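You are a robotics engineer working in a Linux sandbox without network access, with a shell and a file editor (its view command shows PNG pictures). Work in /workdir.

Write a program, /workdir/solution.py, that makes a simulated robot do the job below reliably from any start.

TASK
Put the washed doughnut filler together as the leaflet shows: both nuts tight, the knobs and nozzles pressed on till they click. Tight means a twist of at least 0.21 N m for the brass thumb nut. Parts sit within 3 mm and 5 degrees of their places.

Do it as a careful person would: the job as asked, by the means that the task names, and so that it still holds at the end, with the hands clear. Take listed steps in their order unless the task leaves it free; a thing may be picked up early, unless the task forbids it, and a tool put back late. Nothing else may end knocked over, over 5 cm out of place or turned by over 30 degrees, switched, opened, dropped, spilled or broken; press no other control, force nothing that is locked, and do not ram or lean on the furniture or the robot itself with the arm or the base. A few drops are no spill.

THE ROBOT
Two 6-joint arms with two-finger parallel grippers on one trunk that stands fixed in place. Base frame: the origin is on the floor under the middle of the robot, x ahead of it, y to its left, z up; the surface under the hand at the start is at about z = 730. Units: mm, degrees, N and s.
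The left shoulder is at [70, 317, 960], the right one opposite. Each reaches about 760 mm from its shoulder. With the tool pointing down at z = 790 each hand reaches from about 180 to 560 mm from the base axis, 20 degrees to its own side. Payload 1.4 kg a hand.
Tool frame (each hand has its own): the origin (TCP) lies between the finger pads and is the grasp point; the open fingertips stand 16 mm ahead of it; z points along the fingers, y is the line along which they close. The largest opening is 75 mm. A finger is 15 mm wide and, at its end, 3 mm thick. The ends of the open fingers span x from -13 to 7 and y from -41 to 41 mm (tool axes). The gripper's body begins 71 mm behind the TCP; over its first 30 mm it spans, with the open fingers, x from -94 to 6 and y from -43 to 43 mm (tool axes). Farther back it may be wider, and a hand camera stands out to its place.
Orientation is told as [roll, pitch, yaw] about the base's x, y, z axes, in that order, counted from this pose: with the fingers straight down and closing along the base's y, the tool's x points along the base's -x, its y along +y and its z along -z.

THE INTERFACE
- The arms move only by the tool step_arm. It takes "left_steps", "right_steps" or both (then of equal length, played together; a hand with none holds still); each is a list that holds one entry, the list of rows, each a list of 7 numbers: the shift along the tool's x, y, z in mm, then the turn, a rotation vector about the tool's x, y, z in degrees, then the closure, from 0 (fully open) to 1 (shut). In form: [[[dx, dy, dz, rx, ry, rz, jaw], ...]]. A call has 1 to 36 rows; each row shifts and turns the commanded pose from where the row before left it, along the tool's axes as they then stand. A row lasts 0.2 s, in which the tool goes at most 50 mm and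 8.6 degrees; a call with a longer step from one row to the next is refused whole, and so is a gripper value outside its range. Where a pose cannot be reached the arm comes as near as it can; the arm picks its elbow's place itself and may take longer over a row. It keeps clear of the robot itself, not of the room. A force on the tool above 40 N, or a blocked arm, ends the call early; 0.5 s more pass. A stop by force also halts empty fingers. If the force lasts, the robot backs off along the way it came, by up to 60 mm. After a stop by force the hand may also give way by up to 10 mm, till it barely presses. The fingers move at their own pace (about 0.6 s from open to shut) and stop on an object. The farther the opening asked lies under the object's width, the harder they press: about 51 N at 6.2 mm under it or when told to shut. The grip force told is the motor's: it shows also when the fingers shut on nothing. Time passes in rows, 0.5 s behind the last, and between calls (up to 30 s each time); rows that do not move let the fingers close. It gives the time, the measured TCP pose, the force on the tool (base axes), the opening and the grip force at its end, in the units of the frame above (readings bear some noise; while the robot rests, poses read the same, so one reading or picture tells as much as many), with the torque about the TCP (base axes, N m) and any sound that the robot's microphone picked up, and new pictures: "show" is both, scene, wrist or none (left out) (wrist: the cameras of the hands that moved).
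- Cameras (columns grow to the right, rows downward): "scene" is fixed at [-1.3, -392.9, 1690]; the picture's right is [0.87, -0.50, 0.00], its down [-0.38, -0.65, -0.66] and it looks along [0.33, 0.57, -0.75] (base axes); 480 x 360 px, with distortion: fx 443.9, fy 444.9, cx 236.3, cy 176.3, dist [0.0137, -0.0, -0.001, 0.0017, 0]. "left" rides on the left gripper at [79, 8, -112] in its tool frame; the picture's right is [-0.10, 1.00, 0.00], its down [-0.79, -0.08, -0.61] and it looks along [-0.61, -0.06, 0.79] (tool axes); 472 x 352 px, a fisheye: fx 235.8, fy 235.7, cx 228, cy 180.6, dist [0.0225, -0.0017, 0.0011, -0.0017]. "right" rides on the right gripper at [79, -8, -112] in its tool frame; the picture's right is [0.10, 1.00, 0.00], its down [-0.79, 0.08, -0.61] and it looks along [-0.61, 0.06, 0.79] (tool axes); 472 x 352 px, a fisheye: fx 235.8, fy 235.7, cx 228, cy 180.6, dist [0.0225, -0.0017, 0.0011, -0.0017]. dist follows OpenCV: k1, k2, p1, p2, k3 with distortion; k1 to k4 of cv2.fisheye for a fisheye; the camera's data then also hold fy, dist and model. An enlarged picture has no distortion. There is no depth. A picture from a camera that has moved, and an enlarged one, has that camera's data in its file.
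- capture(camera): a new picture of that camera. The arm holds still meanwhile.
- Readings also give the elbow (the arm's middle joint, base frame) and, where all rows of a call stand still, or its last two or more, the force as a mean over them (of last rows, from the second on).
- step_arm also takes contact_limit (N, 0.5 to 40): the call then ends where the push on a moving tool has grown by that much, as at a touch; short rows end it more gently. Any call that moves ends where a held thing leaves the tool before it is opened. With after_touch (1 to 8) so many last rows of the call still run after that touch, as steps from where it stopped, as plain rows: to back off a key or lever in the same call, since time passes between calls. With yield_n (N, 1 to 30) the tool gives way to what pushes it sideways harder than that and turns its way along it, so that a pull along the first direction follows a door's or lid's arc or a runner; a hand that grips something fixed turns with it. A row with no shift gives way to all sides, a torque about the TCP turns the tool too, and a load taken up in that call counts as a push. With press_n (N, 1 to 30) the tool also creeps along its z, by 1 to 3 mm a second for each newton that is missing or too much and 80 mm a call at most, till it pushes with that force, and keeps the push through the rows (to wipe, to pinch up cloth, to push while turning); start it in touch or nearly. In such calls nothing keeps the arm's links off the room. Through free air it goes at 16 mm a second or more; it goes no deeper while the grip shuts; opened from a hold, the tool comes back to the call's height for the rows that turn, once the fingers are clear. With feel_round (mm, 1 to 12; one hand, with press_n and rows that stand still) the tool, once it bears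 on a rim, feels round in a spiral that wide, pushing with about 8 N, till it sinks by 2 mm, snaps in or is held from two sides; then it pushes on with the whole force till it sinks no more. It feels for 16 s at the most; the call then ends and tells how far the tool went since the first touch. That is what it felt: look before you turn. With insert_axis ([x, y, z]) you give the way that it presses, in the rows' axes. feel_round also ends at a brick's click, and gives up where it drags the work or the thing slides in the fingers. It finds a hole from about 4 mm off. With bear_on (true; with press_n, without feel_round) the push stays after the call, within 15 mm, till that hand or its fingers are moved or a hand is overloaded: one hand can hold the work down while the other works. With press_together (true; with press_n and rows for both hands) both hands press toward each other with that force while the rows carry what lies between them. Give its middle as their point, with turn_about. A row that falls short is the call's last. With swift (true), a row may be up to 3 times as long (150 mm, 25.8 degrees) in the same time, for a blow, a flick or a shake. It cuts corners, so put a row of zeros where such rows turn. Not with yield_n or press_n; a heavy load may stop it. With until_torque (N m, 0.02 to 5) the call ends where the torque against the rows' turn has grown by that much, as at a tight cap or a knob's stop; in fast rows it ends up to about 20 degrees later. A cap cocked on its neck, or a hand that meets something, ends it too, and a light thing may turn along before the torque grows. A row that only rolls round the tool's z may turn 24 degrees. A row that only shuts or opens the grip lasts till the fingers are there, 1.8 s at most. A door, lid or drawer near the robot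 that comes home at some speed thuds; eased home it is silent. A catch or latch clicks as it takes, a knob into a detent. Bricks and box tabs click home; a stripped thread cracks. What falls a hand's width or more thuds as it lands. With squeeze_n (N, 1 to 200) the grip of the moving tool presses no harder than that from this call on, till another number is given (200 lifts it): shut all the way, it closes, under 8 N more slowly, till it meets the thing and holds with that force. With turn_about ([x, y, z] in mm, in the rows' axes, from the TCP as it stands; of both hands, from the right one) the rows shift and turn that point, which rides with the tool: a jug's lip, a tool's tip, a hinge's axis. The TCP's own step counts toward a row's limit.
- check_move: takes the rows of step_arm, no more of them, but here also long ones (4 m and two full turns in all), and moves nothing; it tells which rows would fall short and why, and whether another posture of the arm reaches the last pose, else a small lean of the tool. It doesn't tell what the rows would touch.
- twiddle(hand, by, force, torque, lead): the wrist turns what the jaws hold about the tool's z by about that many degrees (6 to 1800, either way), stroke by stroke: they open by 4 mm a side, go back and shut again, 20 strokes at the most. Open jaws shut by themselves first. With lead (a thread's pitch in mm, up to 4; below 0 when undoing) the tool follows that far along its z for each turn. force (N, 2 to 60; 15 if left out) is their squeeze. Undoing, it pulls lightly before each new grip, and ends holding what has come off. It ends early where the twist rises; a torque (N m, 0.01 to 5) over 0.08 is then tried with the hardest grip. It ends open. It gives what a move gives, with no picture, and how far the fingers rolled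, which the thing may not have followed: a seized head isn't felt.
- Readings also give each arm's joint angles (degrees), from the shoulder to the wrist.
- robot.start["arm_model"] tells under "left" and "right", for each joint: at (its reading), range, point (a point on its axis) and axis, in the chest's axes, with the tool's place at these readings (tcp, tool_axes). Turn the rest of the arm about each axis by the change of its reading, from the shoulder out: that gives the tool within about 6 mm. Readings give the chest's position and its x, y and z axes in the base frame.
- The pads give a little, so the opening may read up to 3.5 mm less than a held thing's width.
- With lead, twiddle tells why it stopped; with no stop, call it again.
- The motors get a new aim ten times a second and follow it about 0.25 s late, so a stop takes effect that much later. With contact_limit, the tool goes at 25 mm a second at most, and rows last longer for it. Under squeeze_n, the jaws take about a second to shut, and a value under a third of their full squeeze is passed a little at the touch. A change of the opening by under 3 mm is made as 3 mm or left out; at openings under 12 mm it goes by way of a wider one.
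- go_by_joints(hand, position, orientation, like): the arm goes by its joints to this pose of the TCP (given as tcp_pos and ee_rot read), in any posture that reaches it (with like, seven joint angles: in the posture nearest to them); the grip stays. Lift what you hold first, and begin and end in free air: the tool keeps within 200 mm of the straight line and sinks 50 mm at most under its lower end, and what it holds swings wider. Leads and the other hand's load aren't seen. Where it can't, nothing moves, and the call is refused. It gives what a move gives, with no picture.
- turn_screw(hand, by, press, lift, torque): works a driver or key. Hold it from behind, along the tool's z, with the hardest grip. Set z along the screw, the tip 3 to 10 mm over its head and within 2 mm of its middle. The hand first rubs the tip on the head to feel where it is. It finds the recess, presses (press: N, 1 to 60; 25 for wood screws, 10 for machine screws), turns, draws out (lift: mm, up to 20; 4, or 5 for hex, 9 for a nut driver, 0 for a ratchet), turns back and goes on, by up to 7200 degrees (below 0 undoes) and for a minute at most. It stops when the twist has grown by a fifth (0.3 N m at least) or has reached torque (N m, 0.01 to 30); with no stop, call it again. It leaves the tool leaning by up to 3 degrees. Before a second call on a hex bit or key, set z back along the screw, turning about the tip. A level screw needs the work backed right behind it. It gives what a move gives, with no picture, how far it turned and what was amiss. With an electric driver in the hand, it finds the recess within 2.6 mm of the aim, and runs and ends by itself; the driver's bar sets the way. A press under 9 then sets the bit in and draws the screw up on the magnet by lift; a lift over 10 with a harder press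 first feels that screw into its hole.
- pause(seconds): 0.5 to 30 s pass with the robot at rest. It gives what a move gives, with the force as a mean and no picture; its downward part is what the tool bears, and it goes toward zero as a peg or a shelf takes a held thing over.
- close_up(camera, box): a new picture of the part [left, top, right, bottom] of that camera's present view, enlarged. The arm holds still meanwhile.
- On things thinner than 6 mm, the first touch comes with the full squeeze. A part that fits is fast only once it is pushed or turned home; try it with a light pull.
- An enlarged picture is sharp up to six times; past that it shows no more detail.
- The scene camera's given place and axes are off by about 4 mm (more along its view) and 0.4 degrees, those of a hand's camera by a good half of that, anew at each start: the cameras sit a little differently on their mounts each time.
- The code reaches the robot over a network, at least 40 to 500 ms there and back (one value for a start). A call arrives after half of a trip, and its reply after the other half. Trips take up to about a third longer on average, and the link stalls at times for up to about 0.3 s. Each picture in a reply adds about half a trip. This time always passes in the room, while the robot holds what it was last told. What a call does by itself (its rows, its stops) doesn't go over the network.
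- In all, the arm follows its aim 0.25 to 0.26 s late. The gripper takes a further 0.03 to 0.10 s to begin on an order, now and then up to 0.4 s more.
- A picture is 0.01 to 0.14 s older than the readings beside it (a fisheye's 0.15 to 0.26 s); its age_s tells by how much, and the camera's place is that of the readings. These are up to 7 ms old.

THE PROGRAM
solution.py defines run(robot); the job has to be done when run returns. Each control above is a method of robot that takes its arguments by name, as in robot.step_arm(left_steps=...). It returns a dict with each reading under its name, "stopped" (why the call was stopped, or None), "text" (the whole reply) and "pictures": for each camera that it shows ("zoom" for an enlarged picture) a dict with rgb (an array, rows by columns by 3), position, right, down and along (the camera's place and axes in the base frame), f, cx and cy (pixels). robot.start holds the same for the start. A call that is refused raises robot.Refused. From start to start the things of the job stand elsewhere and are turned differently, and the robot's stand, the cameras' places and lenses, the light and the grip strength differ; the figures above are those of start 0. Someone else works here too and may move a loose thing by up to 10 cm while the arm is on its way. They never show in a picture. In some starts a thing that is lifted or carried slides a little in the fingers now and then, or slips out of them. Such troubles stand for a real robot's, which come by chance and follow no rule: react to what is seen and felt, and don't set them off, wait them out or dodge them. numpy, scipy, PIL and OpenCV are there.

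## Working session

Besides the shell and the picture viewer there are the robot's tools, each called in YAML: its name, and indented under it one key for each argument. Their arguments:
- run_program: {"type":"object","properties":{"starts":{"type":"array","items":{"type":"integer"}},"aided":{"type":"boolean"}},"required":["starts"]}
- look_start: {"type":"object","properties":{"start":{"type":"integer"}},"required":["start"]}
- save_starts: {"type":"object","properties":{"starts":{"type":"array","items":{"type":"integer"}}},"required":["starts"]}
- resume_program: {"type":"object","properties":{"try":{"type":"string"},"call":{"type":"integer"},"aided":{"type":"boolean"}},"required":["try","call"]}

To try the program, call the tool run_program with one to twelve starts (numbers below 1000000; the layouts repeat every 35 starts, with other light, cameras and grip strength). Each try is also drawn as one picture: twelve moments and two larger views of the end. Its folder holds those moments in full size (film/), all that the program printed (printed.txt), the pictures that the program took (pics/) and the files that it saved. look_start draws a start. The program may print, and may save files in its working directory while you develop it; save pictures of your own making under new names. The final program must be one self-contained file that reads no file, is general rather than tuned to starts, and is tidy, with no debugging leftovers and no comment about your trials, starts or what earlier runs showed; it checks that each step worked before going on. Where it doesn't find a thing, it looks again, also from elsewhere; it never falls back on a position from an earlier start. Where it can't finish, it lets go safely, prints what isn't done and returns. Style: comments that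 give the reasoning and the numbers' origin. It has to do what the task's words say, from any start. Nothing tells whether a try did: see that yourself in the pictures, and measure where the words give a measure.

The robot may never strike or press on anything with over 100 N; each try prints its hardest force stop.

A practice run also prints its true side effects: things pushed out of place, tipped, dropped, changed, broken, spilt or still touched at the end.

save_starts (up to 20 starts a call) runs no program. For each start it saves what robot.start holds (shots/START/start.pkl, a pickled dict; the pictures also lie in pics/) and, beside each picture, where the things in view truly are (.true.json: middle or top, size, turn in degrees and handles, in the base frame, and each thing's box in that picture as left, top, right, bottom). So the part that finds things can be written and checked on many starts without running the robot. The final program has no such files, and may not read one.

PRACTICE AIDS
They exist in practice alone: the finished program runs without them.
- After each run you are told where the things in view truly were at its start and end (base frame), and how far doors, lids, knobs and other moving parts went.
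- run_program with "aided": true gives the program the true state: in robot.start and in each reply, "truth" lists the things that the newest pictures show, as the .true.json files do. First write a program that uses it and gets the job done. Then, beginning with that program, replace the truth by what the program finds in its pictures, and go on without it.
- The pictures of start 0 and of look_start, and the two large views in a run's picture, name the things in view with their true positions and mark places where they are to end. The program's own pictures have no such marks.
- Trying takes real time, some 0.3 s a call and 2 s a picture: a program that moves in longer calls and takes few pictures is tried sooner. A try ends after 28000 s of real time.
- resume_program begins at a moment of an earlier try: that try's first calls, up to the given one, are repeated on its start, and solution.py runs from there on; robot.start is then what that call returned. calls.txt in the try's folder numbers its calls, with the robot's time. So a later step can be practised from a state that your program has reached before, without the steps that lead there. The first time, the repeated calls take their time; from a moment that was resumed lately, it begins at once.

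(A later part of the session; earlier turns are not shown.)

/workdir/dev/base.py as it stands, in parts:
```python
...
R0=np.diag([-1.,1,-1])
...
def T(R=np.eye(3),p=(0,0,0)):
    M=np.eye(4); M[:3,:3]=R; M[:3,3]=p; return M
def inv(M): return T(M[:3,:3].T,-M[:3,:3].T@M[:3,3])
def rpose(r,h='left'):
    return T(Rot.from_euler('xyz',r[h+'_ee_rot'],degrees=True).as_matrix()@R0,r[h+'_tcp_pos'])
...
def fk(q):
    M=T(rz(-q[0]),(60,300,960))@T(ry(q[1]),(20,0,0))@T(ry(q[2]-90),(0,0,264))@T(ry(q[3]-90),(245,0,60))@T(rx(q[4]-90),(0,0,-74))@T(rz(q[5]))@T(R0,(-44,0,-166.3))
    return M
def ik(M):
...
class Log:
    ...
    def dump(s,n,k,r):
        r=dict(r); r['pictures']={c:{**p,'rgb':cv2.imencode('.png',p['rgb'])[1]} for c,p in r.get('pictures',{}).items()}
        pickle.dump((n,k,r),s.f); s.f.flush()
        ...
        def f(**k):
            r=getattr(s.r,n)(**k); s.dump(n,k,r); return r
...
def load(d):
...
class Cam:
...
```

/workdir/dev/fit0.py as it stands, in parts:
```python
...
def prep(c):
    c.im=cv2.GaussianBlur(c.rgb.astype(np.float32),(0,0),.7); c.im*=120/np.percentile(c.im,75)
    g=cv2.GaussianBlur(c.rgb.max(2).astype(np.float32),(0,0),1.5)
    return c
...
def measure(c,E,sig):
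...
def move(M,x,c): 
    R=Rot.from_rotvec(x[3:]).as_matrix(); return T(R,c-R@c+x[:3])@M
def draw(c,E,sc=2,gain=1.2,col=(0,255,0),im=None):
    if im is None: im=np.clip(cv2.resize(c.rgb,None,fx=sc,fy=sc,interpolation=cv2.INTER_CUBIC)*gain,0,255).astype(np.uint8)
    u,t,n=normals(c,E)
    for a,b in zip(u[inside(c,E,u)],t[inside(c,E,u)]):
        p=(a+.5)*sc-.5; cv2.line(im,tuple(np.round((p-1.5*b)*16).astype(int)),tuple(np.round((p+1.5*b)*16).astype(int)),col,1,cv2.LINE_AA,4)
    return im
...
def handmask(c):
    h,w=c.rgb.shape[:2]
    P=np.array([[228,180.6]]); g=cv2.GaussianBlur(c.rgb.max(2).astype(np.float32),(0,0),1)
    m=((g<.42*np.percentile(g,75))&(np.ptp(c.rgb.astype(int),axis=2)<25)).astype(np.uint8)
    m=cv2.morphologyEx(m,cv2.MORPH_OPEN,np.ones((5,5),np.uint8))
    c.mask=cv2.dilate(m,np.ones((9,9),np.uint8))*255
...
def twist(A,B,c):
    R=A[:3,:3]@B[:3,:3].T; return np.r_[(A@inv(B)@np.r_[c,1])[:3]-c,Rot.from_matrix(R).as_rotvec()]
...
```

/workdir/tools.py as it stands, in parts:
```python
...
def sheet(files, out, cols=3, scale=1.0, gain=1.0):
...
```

View /workdir/tmp/s.png

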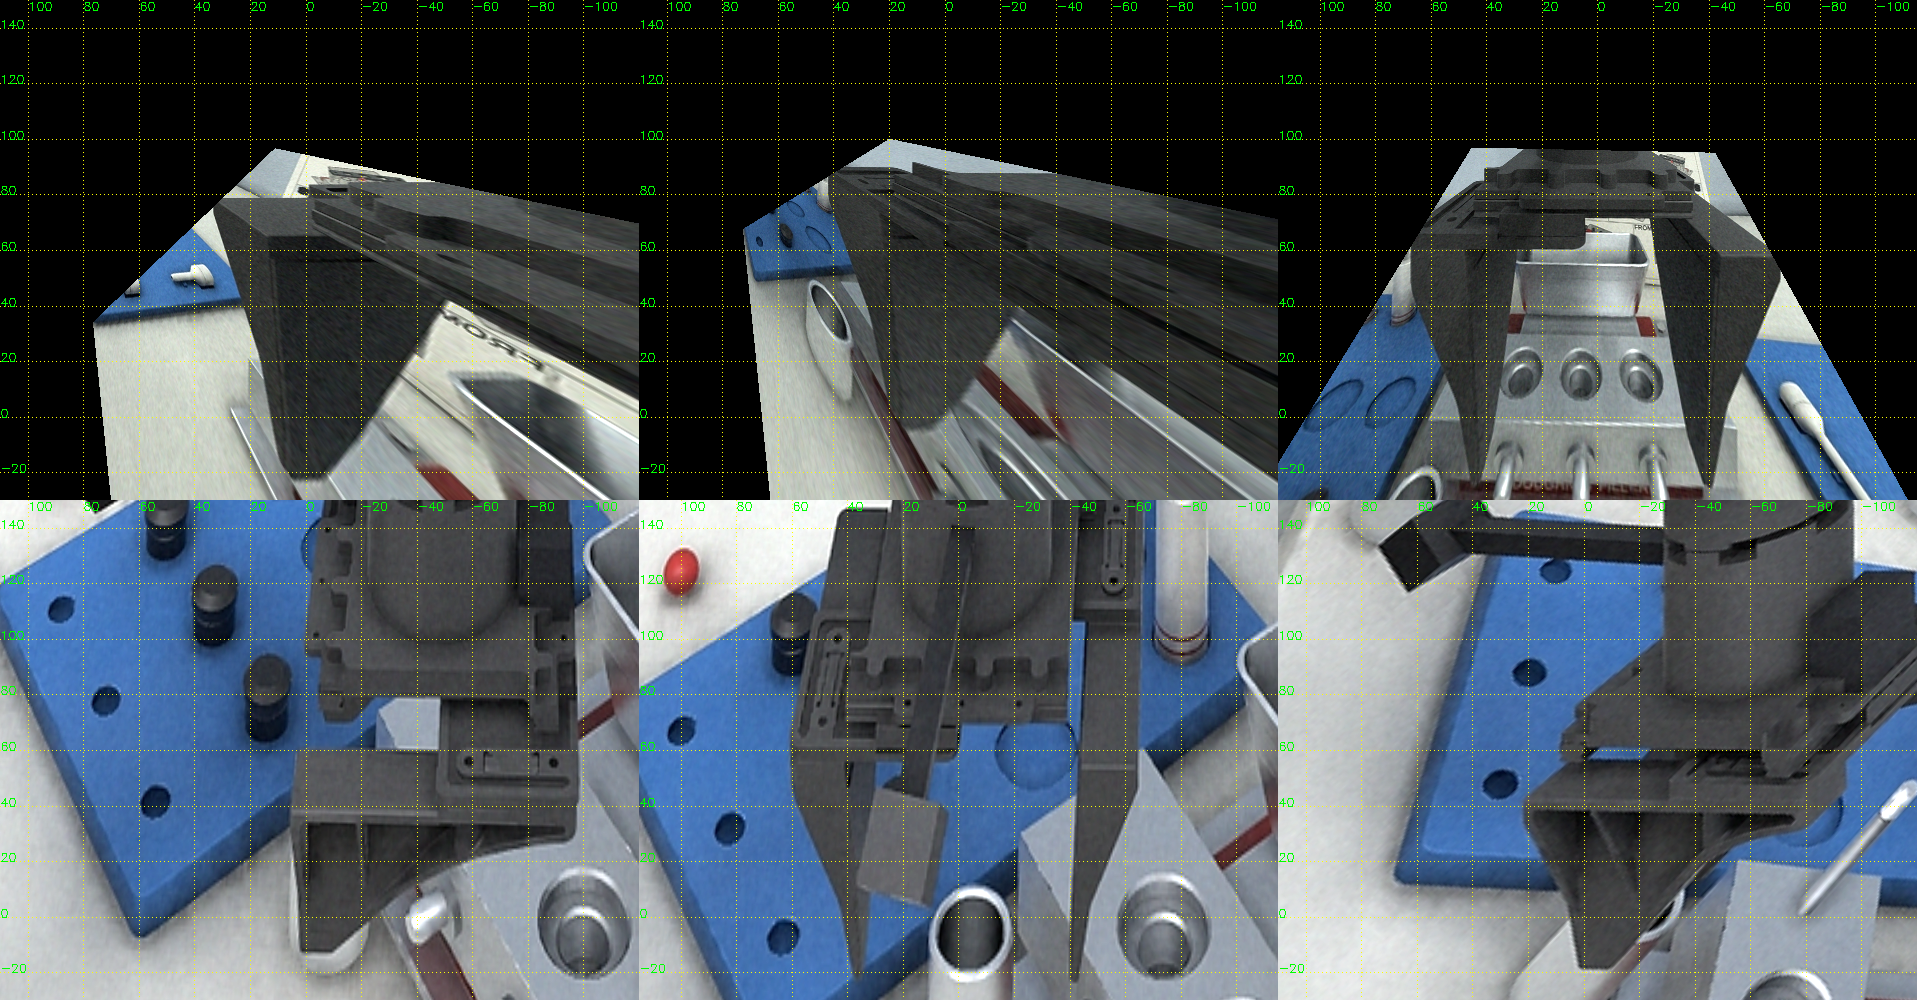

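View /workdir/tmp/s2.png

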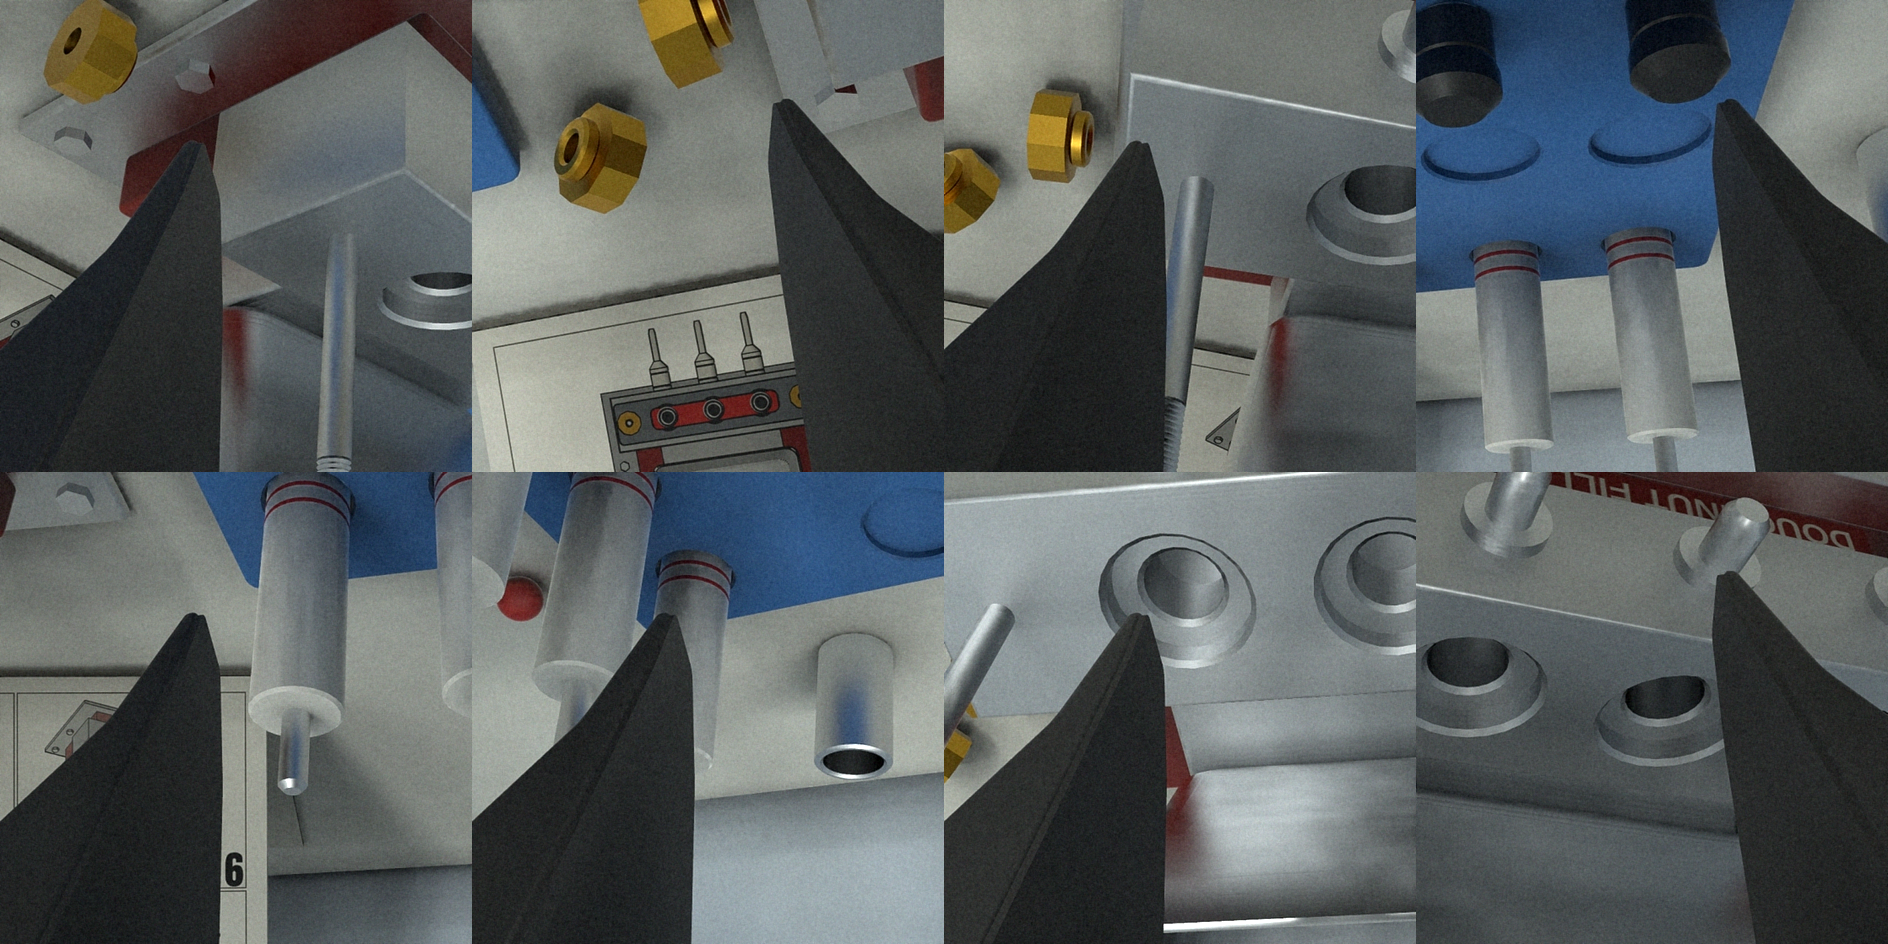

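```bash
cd /workdir; mkdir -p src; cat > src/a_math.py <<'E'
import itertools

import cv2
import numpy as np
from scipy.spatial.transform import Rotation

# ---------------------------------------------------------------------------------------------
# Poses are 4 x 4 matrices, in mm; every helper also takes stacks of them.
# ---------------------------------------------------------------------------------------------
X, Y, Z = np.eye(3)


def norm(v):
    return np.linalg.norm(v, axis=-1)


def unit(v):
    v = np.asarray(v, float)
    return v / (norm(v)[..., None] + 1e-12)


def shift(v):
    v = np.asarray(v, float)
    pose = np.tile(np.eye(4), v.shape[:-1] + (1, 1))
    pose[..., :3, 3] = v
    return pose


def turn(axis, degrees=1.0):
    """A turn about an axis through the origin; a rotation vector in degrees will do alone."""
    vector = np.asarray(axis, float) * np.asarray(degrees, float)[..., None]
    pose = shift(0 * vector)
    matrices = Rotation.from_rotvec(vector.reshape(-1, 3), degrees=True).as_matrix()
    pose[..., :3, :3] = matrices.reshape(vector.shape + (3,))
    return pose


def turn_of(pose):
    """The rotation vector of a pose, in degrees."""
    vectors = Rotation.from_matrix(pose[..., :3, :3].reshape(-1, 3, 3)).as_rotvec(degrees=True)
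    return vectors.reshape(pose.shape[:-2] + (3,))


def place_of(pose):
    return pose[..., :3, 3]


def inverse(pose):
    return np.linalg.inv(pose)


def apply(pose, points):
    """Rows of points, carried by a pose (or by each of a stack)."""
    return points @ np.swapaxes(pose[..., :3, :3], -1, -2) + pose[..., None, :3, 3]


def nudge(pose, twist, about):
    """The pose after a shift twist[:3] and a turn twist[3:] about a point, in base axes."""
    return shift(about + twist[..., :3]) @ turn(twist[..., 3:]) @ shift(-about) @ pose


def twist_between(start, end, about):
    """The twist that nudges `start` into `end`."""
    step = end @ inverse(start)
    return np.concatenate([apply(step, about[None])[..., 0, :] - about, turn_of(step)], -1)


def between(start, end, shares):
    """Poses on the straight way from one pose to another."""
    shares = np.asarray(shares, float)[..., None]
    about = place_of(start)
    return nudge(start, shares * twist_between(start, end, about), about)


def angle(a, b):
    return np.degrees(np.arccos(np.clip((unit(a) * unit(b)).sum(-1), -1, 1)))


def swing(a, b):
    """The least turn that takes direction a to direction b."""
    axis = np.cross(a, b)
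    return turn(unit(axis + 1e-9 * np.cross(a, [0.6, 0.8, 0.1])), angle(a, b))


def lattice(*ranges):
    return np.array(list(itertools.product(*ranges)), float)


E
cat > src/b_shape.py <<'E'
# ---------------------------------------------------------------------------------------------
# Shapes: what a thing fills (for clearance and sight lines) and which edges it shows.
# ---------------------------------------------------------------------------------------------
class Shape:
    """Boxes and cylinders, with samples (point, tangent) along the edges worth looking for."""

    def __init__(self, step=5.0):
        self.step = step
        self.solids = []   # (frame, half sizes, is a cylinder along the frame's z)
        self.cones = []    # (frame, r0, z0, r1, z1): round faces, whose outline depends on the view
        self.edges = np.zeros((0, 6))
        self.radius = 0    # of a ball

    def line(self, a, b):
        a, b = np.array(a, float), np.array(b, float)
        count = max(2, int(norm(b - a) / self.step))
        shares = np.linspace(0.06, 0.94, count)[:, None]   # corners are rounded
        self.add_edges(np.eye(4), a + shares * (b - a), np.tile(unit(b - a), (count, 1)))

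    def ring(self, centre, radius, frame=np.eye(4)):
        around = circle(max(12, int(8 * radius / self.step)))
        self.add_edges(frame, np.array(centre) + radius * around, np.cross(Z, around))

    def add_edges(self, frame, points, tangents):
        rows = np.hstack([apply(frame, points), tangents @ frame[:3, :3].T])
        self.edges = np.vstack([self.edges, rows])

    def box(self, xs, ys, zs, rims=(), corners=False, frame=np.eye(4)):
        """A box; `rims` are the heights at which its outline counts as an edge."""
        low, high = np.array([xs, ys, zs], float).T
        self.solids.append((frame @ shift((low + high) / 2), (high - low) / 2, False))
        for z in rims:
            for i in (0, 1):
                self.line((xs[0], ys[i], z), (xs[1], ys[i], z))
                self.line((xs[i], ys[0], z), (xs[i], ys[1], z))
        if corners:
            for x, y in itertools.product(xs, ys):
                self.line((x, y, zs[0]), (x, y, zs[1]))

    def lathe(self, sections, rings=(), frame=np.eye(4)):
        """A round thing along the frame's z: sections (r0, z0, r1, z1) and edge rings (r, z)."""
        for r0, z0, r1, z1 in sections:
            r = (r0 + r1) / 2
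            self.solids.append((frame @ shift((z0 + z1) / 2 * Z), np.array([r, r, (z1 - z0) / 2]), True))
            self.cones.append((frame, r0, z0, r1, z1))
        for r, z in rings:
            self.ring(z * Z, r, frame)

    def outline(self, pose, eye):
        """Points and tangents of all edges, hidden or not, at a pose (or a stack) from the eye."""
        stack = pose.shape[:-2]
        eye = apply(inverse(pose), eye[None])
        points = [np.broadcast_to(self.edges[:, :3], stack + (len(self.edges), 3))]
        tangents = [np.broadcast_to(self.edges[:, 3:], points[0].shape)]
        for frame, r0, z0, r1, z1 in self.cones:
            local = apply(inverse(frame), eye)
            # The sight line grazes a cone along the two generators at this angle from the eye.
            level = r0 + (r1 - r0) / (z1 - z0) * (local[..., 2] - z0)
            graze = np.arccos(np.clip(level / (norm(local[..., :2]) + 1e-6), -1, 1))
            shares = np.linspace(0.1, 0.9, max(2, int((z1 - z0) / self.step)))[:, None]
            for side in (-1, 1):
                a = np.arctan2(local[..., 1], local[..., 0]) + side * graze
                out = np.stack([np.cos(a), np.sin(a), 0 * a], -1)
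                along = (r1 - r0) * out + (z1 - z0) * Z
                points.append(apply(frame, r0 * out + z0 * Z + shares * along))
                tangents.append(np.broadcast_to(unit(along) @ frame[:3, :3].T, points[-1].shape))
        if self.radius:
            sight, share = unit(eye), self.radius / norm(eye)[..., None]
            across = unit(np.cross(sight, [0.01, 1, 0]))
            around = circle(24)
            out = around[:, :1] * across + around[:, 1:2] * np.cross(sight, across)
            points.append(self.radius * (share * sight + np.sqrt(np.abs(1 - share ** 2)) * out))
            tangents.append(np.cross(sight, out))
        return (apply(pose, np.concatenate(points, -2)),
                np.concatenate(tangents, -2) @ np.swapaxes(pose[..., :3, :3], -1, -2))

    def solids_at(self, pose):
        return [(pose @ frame, half, is_round) for frame, half, is_round in self.solids]


def circle(count):
    a = np.arange(count) * 2 * np.pi / count
    return np.stack([np.cos(a), np.sin(a), 0 * a], 1)


def gap(solids, points, reach=30.0):
    """Each point's distance from the nearest solid: below 0 inside, `reach` at the most."""
    flat = points.reshape(-1, 3)
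    x, y, z = np.ascontiguousarray(flat.T, np.float32)
    spans = [(c.min() - reach, c.max() + reach) for c in (x, y, z)]
    result = np.full(len(flat), reach)
    for frame, half, is_round in solids:
        middle, size = place_of(frame), np.abs(frame[:3, :3]) @ half
        if any(m + s < low or m - s > high for m, s, (low, high) in zip(middle, size, spans)):
            continue
        low, high = np.float32(middle - size - reach), np.float32(middle + size + reach)
        near = np.flatnonzero((z < high[2]) & (z > low[2]) & (x < high[0]) & (x > low[0])
                              & (y < high[1]) & (y > low[1]))
        local = np.abs((flat[near] - middle) @ frame[:3, :3])
        over = local - half
        if is_round:
            over = np.stack([norm(local[:, :2]) - half[0], over[:, 2]], 1)
        result[near] = np.minimum(result[near], norm(np.maximum(over, 0)) + np.minimum(over.max(1), 0))
    return result.reshape(points.shape[:-1])


def in_sight(solids, points, eye, skin=0.7):
    """Which points the eye sees. Solids lose a thin skin, so that their own edges show."""
    flat = points.reshape(-1, 3)
    seen = np.ones(len(flat), bool)
    rays = unit(flat - eye)
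    for frame, half, is_round in solids:
        to_middle = place_of(frame) - eye
        near = np.flatnonzero(seen & (rays @ to_middle > np.sqrt(max(0, to_middle @ to_middle - half @ half)))
                              if to_middle @ to_middle > half @ half else seen)
        if not len(near):
            continue
        start = -to_middle @ frame[:3, :3]
        way = (flat[near] - eye) @ frame[:3, :3] + 1e-9
        inner = np.maximum(half - skin, 0.1)
        a, b = (-inner - start) / way, (inner - start) / way
        enter, leave = np.minimum(a, b).max(1), np.maximum(a, b).min(1)
        if is_round:
            square = (way[:, :2] ** 2).sum(1)
            middle = -(way[:, :2] @ start[:2]) / square
            root = np.sqrt(np.maximum(middle ** 2 - (start[:2] @ start[:2] - inner[0] ** 2) / square, 0))
            enter, leave = np.maximum(enter, middle - root), np.minimum(leave, middle + root)
        seen[near] = ~((enter < leave) & (enter < 1) & (leave > 0))
    return seen.reshape(points.shape[:-1])


E
cat > dev/core.py <<'E'
import sys; sys.path.insert(0,'/workdir/dev'); sys.path.insert(0,'/workdir')
exec(open('/workdir/src/a_math.py').read()); exec(open('/workdir/src/b_shape.py').read())
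DIM=dict(H=75.6,bx=32.6,by=119.6,bz=36,sr=19.2,ir=11.7,iz=72,hz=135,hx0=54.6,hx1=119.8,hy=82.5,baz=6,bax0=-42,bax1=110,bay=125,
 st=102,str=4,stz=162,sgz=54,sgr=5.5,sgx=53,flr=10,flx=36.5,px0=-25,px1=98,py=100,pz=32,
 lz=20,lx0=-85,lx1=205,ly=87.5,lhx=-60,lhr=7,lpx=75,lpr=19.9,kr=12,kz=42,ktr=10,ktz=45,pr=13.5,ptz=100,psr=3.5,psz=124,ring1=25,ring2=31,
 rz=10,rx0=-140,rx1=140,ry0=-85,ry1=158,ph=14.5,ps=102,phr=4.8,bh=4.5,nx=-93,nx2=42,nb=35,nr=11,nc=15,nc2=5,ntr=4,nt=-35,ntt=-28,ny1=74,ny2=129,nz=20)
def models(p):
    b=Shape(6); b.box((-p['bx'],p['bx']),(-p['by'],p['by']),(p['bz'],p['H']),(p['bz'],p['H']),True)
    b.box((p['bax0'],p['bax1']),(-p['bay'],p['bay']),(0,p['baz']),(p['baz'],))
    b.box((p['px0'],p['px1']),(-p['py'],p['py']),(6,p['pz']),(p['pz'],6))
    b.box((30,112),(-72,72),(30,72)); b.box((60,115),(-77,77),(70,110)); b.box((p['hx0'],p['hx1']),(-p['hy'],p['hy']),(110,p['hz']),(p['hz'],))
    for y in (-55,0,55):
        b.ring((0,y,p['H']),p['sr'])
        b.lathe([(p['flr'],p['bx'],p['flr'],p['flx']),(p['sgr'],p['flx'],p['sgr'],p['sgx'])],[(p['flr'],p['flx']),(p['sgr']-1,p['sgx']+1.5)],shift((0,y,p['sgz']))@turn(Y,-90))
    for y in (-p['st'],p['st']): b.lathe([(p['str'],p['H'],p['str'],p['stz'])],[(p['str']-.5,p['stz'])],shift((0,y,0)))
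    l=Shape(6); l.box((p['lx0'],p['lx1']),(-p['ly'],p['ly']),(0,p['lz']),(p['lz'],))
    for y in (-55,0,55):
        l.ring((p['lhx'],y,p['lz']),p['lhr']); l.ring((p['lpx'],y,p['lz']),p['lpr'])
        l.lathe([(p['kr'],22,p['kr'],p['kz'])],[(p['kr'],p['kz'])],shift((0,y,0)))
        l.lathe([(p['pr'],20,p['pr'],p['ptz']),(p['psr'],p['ptz'],p['psr'],p['psz'])],[(p['pr'],p['ptz']),(p['psr']-.7,125)],shift((165,y,0)))
    r=Shape(6); r.box((p['rx0'],p['rx1']),(p['ry0'],p['ry1']),(0,p['rz']),(p['rz'],))
    r.box((-118,118),(-25,25),(24,36),(36,)); r.box((-75,75),(-81,-55),(24,36),(36,))
    for x in (-55,0,55): r.ring((x,0,36),p['ph']); r.ring((x,-68,36),p['bh'])
    for x in (-p['ps'],p['ps']): r.ring((x,0,36),p['phr'])
    for x,y in ((p['nx'],p['ny1']),(p['nx'],p['ny2']),(p['nx2'],p['ny2'])):
        r.lathe([(p['ntr'],p['ntt'],p['ntr'],p['nc2']),(p['ntr'],p['nc2'],p['nr'],p['nc']),(p['nr'],p['nc'],p['nr'],p['nb'])],[(p['nr'],p['nb']),(3,-35)],shift((x,y,p['nz']))@turn(Y,90))
    return b,l,r
E
cat > tmp/ba3.py <<'E'
import sys; sys.path.insert(0,'dev'); sys.path.insert(0,'.')
from fit0 import *; from tools import sheet
import core, os, json
from core import DIM, models, in_sight
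data,_=pickle.load(open('tmp/ba2.pkl','rb')); p=dict(DIM)
if os.path.exists('tmp/ba3.pkl'):
    data,pp=pickle.load(open('tmp/ba3.pkl','rb')); p.update({k:v for k,v in pp.items() if k in p}); p.update(eval(sys.argv[2]) if len(sys.argv)>2 else {})
else:
    for D in data.values():
        D['th']=np.r_[D['th'],np.zeros(12)]
        for v in D['views']: v['run']='006'
    L=load('runs/008_start3')
    for i,(n,k,r) in enumerate(L):
        if n=='step_arm' and r['pictures'] and i<100:
            M=rpose(r); data[3]['views'].append(dict(i=i,run='008',T0=Cam(r['pictures']['left']).T,M=M,qq=ik(M),e=np.zeros(6)))
from core import shift,turn,X,Y,Z
def kin(v,th):
    q=v['qq']+th[:6]; x=th[12:]
    M=shift(np.array([60,300,960])+x[:3])@turn([x[3],x[4],0])@turn(Z,-q[0])@shift((20,x[5],0))@turn(X,x[6])@turn(Y,q[1])@shift((0,0,264+x[7]))@turn(Y,q[2]-90)@shift((245+x[8],0,60))@turn(X,x[9])@turn(Y,q[3]-90)@shift((0,0,-74))@turn(X,q[4]-90)@turn(Y,x[10])@shift((x[11],0,0))@turn(Z,q[5])@T(R0,(-44,0,-166.3))
    return M@T(Rot.from_rotvec(th[9:12],degrees=True).as_matrix(),th[6:9])@inv(fk(v['qq']))@v['T0']
sth=np.array([1.5]*6+[3]*3+[2]*3+[1.5,1.5,1.5,.5,.5,1.5,.5,1.5,1.5,.5,.5,1.5]); nT=len(sth)
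Ls={}
for s,D in data.items():
    for v in D['views']:
        key=(v['run'],s)
        if key not in Ls: Ls={key:load(f'runs/{v["run"]}_start{s}')}
        L=Ls[key]; cs=[L[v['i']][2]['pictures']['left']]; j=v['i']+1
        while j<len(L) and L[j][0]=='close_up' and L[j][1]['camera']=='left': cs.append(L[j][2]['pictures']['zoom']); j+=1
        v['cams']=[prep(Cam(c)) for c in cs]
        for c in v['cams']: handmask(c)
keys=[k for k in p if k not in ('nz','ktr','ktz','ir','iz','ring1','ring2','nt')]; nP=len(keys); idx=nP
for D in data.values():
    D['o']=idx; idx+=nT+9
    for v in D['views']: v['o']=idx; idx+=6
def outl(ms,F,eye):
    o=[m.outline(f,eye) for m,f in zip(ms,F)]
    return np.vstack([np.hstack(a) for a in o]),np.concatenate([[i]*len(a[0]) for i,a in enumerate(o)])
for sig in eval(sys.argv[1]):
    H=np.zeros((idx,idx)); g=np.zeros(idx); tot=0;ss=0
    ms=models(p); eye0=np.array([-300,40,400.]); I3=[np.eye(4)]*3
    dms=[models({**p,k:p[k]+.001}) for k in keys]
    H[np.arange(nP),np.arange(nP)]+=1/25
    for D in data.values():
        F=D['F']; o=D['o']; sol=sum((m.solids_at(f) for m,f in zip(ms,F)),[])
        H[o+np.arange(nT),o+np.arange(nT)]+=1/sth**2; g[o:o+nT]-=D['th']/sth**2
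        H[o+nT+np.arange(9),o+nT+np.arange(9)]+=np.array([1e-2,1e-2,1]*3)
        for j in (1,2):
            t=twist(F[j],D['F0'][j],F[j][:3,3])[[0,1,5]]; W=np.array([1/.3**2,1/.3**2,1/.006**2]); ii=o+nT+3*j+np.arange(3); H[ii,ii]+=W; g[ii]-=W*t
        dE=None
        for vi,v in enumerate(D['views']):
            c0=v['M'][:3,3]; K=kin(v,D['th']); v['T']=move(K,v['e'],c0); eye=v['T'][:3,3]
            E,own=outl(ms,F,eye)
            if dE is None or vi%1==0:
                dE=np.stack([(lambda a:(a[:,:3]-E[:,:3])/.001 if len(a)==len(E) else 0*E[:,:3])(outl(m,F,eye)[0]) for m in dms],-1) if 'dE' not in v or v['dE'].shape[0]!=len(E) else v['dE']
                v['dE']=dE.astype(np.float32)
            if 'dK' not in v: v['dK']=np.stack([twist(kin(v,D['th']+np.eye(nT)[j]*.01),K,c0)/.01 for j in range(nT)],1)
            ii=np.r_[np.arange(nP),o+np.arange(nT+9),v['o']+np.arange(6)]
            vis=in_sight(sol,E[:,:3],eye); v['E']=E[vis]; E=E[vis]; own=own[vis]; dE=dE[vis]
            for c in v['cams']:
                sc=max(1,c.f[0]/300)
                c.T=v['T']; r,J,w=measure(c,E,sig*sc)
                A=np.zeros((len(r),len(ii))); A[:,:nP]=np.einsum('ij,ijk->ik',J,dE)
                Ac=-np.hstack([J,np.cross(E[:,:3]-c0,J)]); A[:,nP:nP+nT]=Ac@v['dK']; A[:,-6:]=Ac
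                for j in range(3):
                    m=own==j; A[m,nP+nT+3*j:nP+nT+3+3*j]=np.hstack([J[m,:2],np.cross(E[m,:3]-F[j][:3,3],J[m])[:,2:]])
                tot+=w.sum(); ss+=(w*r*r).sum()/sc**2; w=w/(sig*sc**.5)**2
                H[np.ix_(ii,ii)]+=A.T@(A*w[:,None]); g[ii]+=A.T@(w*r)
            W=1/np.array([1.]*3+[.005]*3)**2; jj=v['o']+np.arange(6); H[jj,jj]+=W; g[jj]-=W*v['e']
    x=np.linalg.solve(H,g); print(sig,int(tot),round((ss/tot)**.5,2),end='; ')
    for k,d in zip(keys,x): p[k]+=d
    for D in data.values():
        o=D['o']; D['th']=D['th']+x[o:o+nT]
        D['F']=[move(f,np.r_[x[o+nT+3*j:o+nT+2+3*j],0,0,0,x[o+nT+2+3*j]],f[:3,3]) for j,f in enumerate(D['F'])]
        for v in D['views']: v['e']=v['e']+x[v['o']:v['o']+6]
print(); print({k:round(float(v),1) for k,v in p.items()})
for s,D in data.items():
    e=np.array([v['e'] for v in D['views']])*([1]*3+[57.3]*3)
    print(s,D['th'],'\n  res',e.std(0),D['F'][0][:2,3])
    if s==3:
        V=[v for v in D['views'] if v['run']=='008']
        sheet([draw(V[i]['cams'][1],V[i]['E'],1.35,1.3) for i in (1,2,5,8,9,10)],'tmp/s.png',cols=3)
    for v in D['views']: del v['cams'],v['dE'],v['dK']
pickle.dump((data,p),open('tmp/ba3.pkl','wb'))
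E
rm -f tmp/ba3.pkl; time python3 tmp/ba3.py "[5,5,5,4,4,4,4,3,3,3,3,2,2,2,2,2,1.5,1.5,1.5,1,1,1]"
```

```text
5 105270 1.36; 5 120731 1.07; 5 125000 0.99; 4 122486 0.82; 4 123386 0.8; 4 124039 0.79; 4 124371 0.79; 3 118118 0.66; 3 118628 0.65; 3 118087 0.64; 3 118292 0.64; 2 106447 0.51; 2 106975 0.5; 2 107453 0.5; 2 107627 0.49; 2 107760 0.49; 1.5 97825 0.42; 1.5 98635 0.41; 1.5 99105 0.41; 1 83814 0.32; 1 84416 0.31; 1 84775 0.31; 
{'H': 76.3, 'bx': 32.6, 'by': 119.8, 'bz': 32.5, 'sr': 19.6, 'ir': 11.7, 'iz': 72.0, 'hz': 135.5, 'hx0': 54.2, 'hx1': 119.7, 'hy': 82.5, 'baz': 7.0, 'bax0': -39.4, 'bax1': 110.0, 'bay': 129.7, 'st': 102.0, 'str': 3.9, 'stz': 162.1, 'sgz': 51.4, 'sgr': 5.2, 'sgx': 50.6, 'flr': 10.9, 'flx': 36.5, 'px0': -26.1, 'px1': 105.6, 'py': 99.9, 'pz': 29.0, 'lz': 21.8, 'lx0': -84.7, 'lx1': 205.1, 'ly': 87.3, 'lhx': -59.8, 'lhr': 6.8, 'lpx': 75.1, 'lpr': 19.9, 'kr': 10.6, 'kz': 44.5, 'ktr': 10.0, 'ktz': 45.0, 'pr': 13.5, 'ptz': 102.5, 'psr': 3.6, 'psz': 124.6, 'ring1': 25.0, 'ring2': 31.0, 'rz': 6.9, 'rx0': -141.0, 'rx1': 144.6, 'ry0': -89.9, 'ry1': 157.8, 'ph': 14.4, 'ps': 102.1, 'phr': 4.5, 'bh': 4.6, 'nx': -93.5, 'nx2': 42.0, 'nb': 34.8, 'nr': 11.0, 'nc': 12.9, 'nc2': 7.3, 'ntr': 4.0, 'nt': -35.0, 'ntt': -30.1, 'ny1': 73.8, 'ny2': 129.1, 'nz': 20.0}
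0 [ 0.62  1.23  0.15  0.67  2.46  0.46 -1.51  0.49 -2.36  0.17 -0.14 -0.99  2.9  -1.56 -0.62 -0.08 -1.39  0.05 -0.05 -0.39  0.47  0.18  0.   -0.78] 
  res [0.53 0.59 0.55 0.16 0.13 0.14] [374.99 275.92]
3 [-0.12  0.46  0.2  -1.34 -0.38  0.54 -2.78 -2.58 -2.37  0.03 -0.19 -0.05 -3.11  1.15  0.04  0.16 -0.53 -0.16 -0.25  0.08 -0.34  0.02  0.03 -0.22] 
  res [0.47 0.72 0.58 0.15 0.19 0.12] [475.26 275.51]
5 [-0.48  1.36  0.4   1.78 -2.75 -1.69 -4.19 -0.23 -2.59 -0.33 -0.09  3.04  9.48  1.55 -0.33 -0.01 -1.34 -0.74 -0.28 -1.05  0.08  0.3   0.18 -0.46] 
  res [0.54 0.7  0.28 0.13 0.23 0.13] [424.85 275.22]
7 [-0.58  0.74 -0.25 -0.53 -2.02  2.28 -0.47 -0.64 -3.74 -0.12 -0.25 -3.82 -0.44  6.74  0.55  0.18 -0.52  0.63  0.07 -0.94  0.1  -0.29  0.28 -0.31] 
  res [0.46 0.45 0.37 0.13 0.14 0.16] [425.37 225.83]
10 [-0.07  1.23 -0.32  0.97  0.12  0.19  1.3   0.59 -2.41 -0.22  0.12 -0.55  3.03  0.23 -0.76  0.08 -1.08  0.28  0.21 -0.69  0.17 -0.01 -0.12 -0.06] 
  res [0.65 0.65 0.76 0.21 0.15 0.16] [375.18 289.53]
13 [ 0.2   0.83  0.12  1.93  1.47 -1.27  2.36  3.09 -6.42 -0.21 -0.1   1.19  7.76 -4.31 -0.89  0.15 -0.97 -0.19  0.04 -0.86  0.14  0.01  0.11 -0.46] 
  res [0.65 0.75 0.39 0.14 0.2  0.15] [425.14 275.42]
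real	4m27.480s
user	7m36.729s
sys	0m2.036s
```

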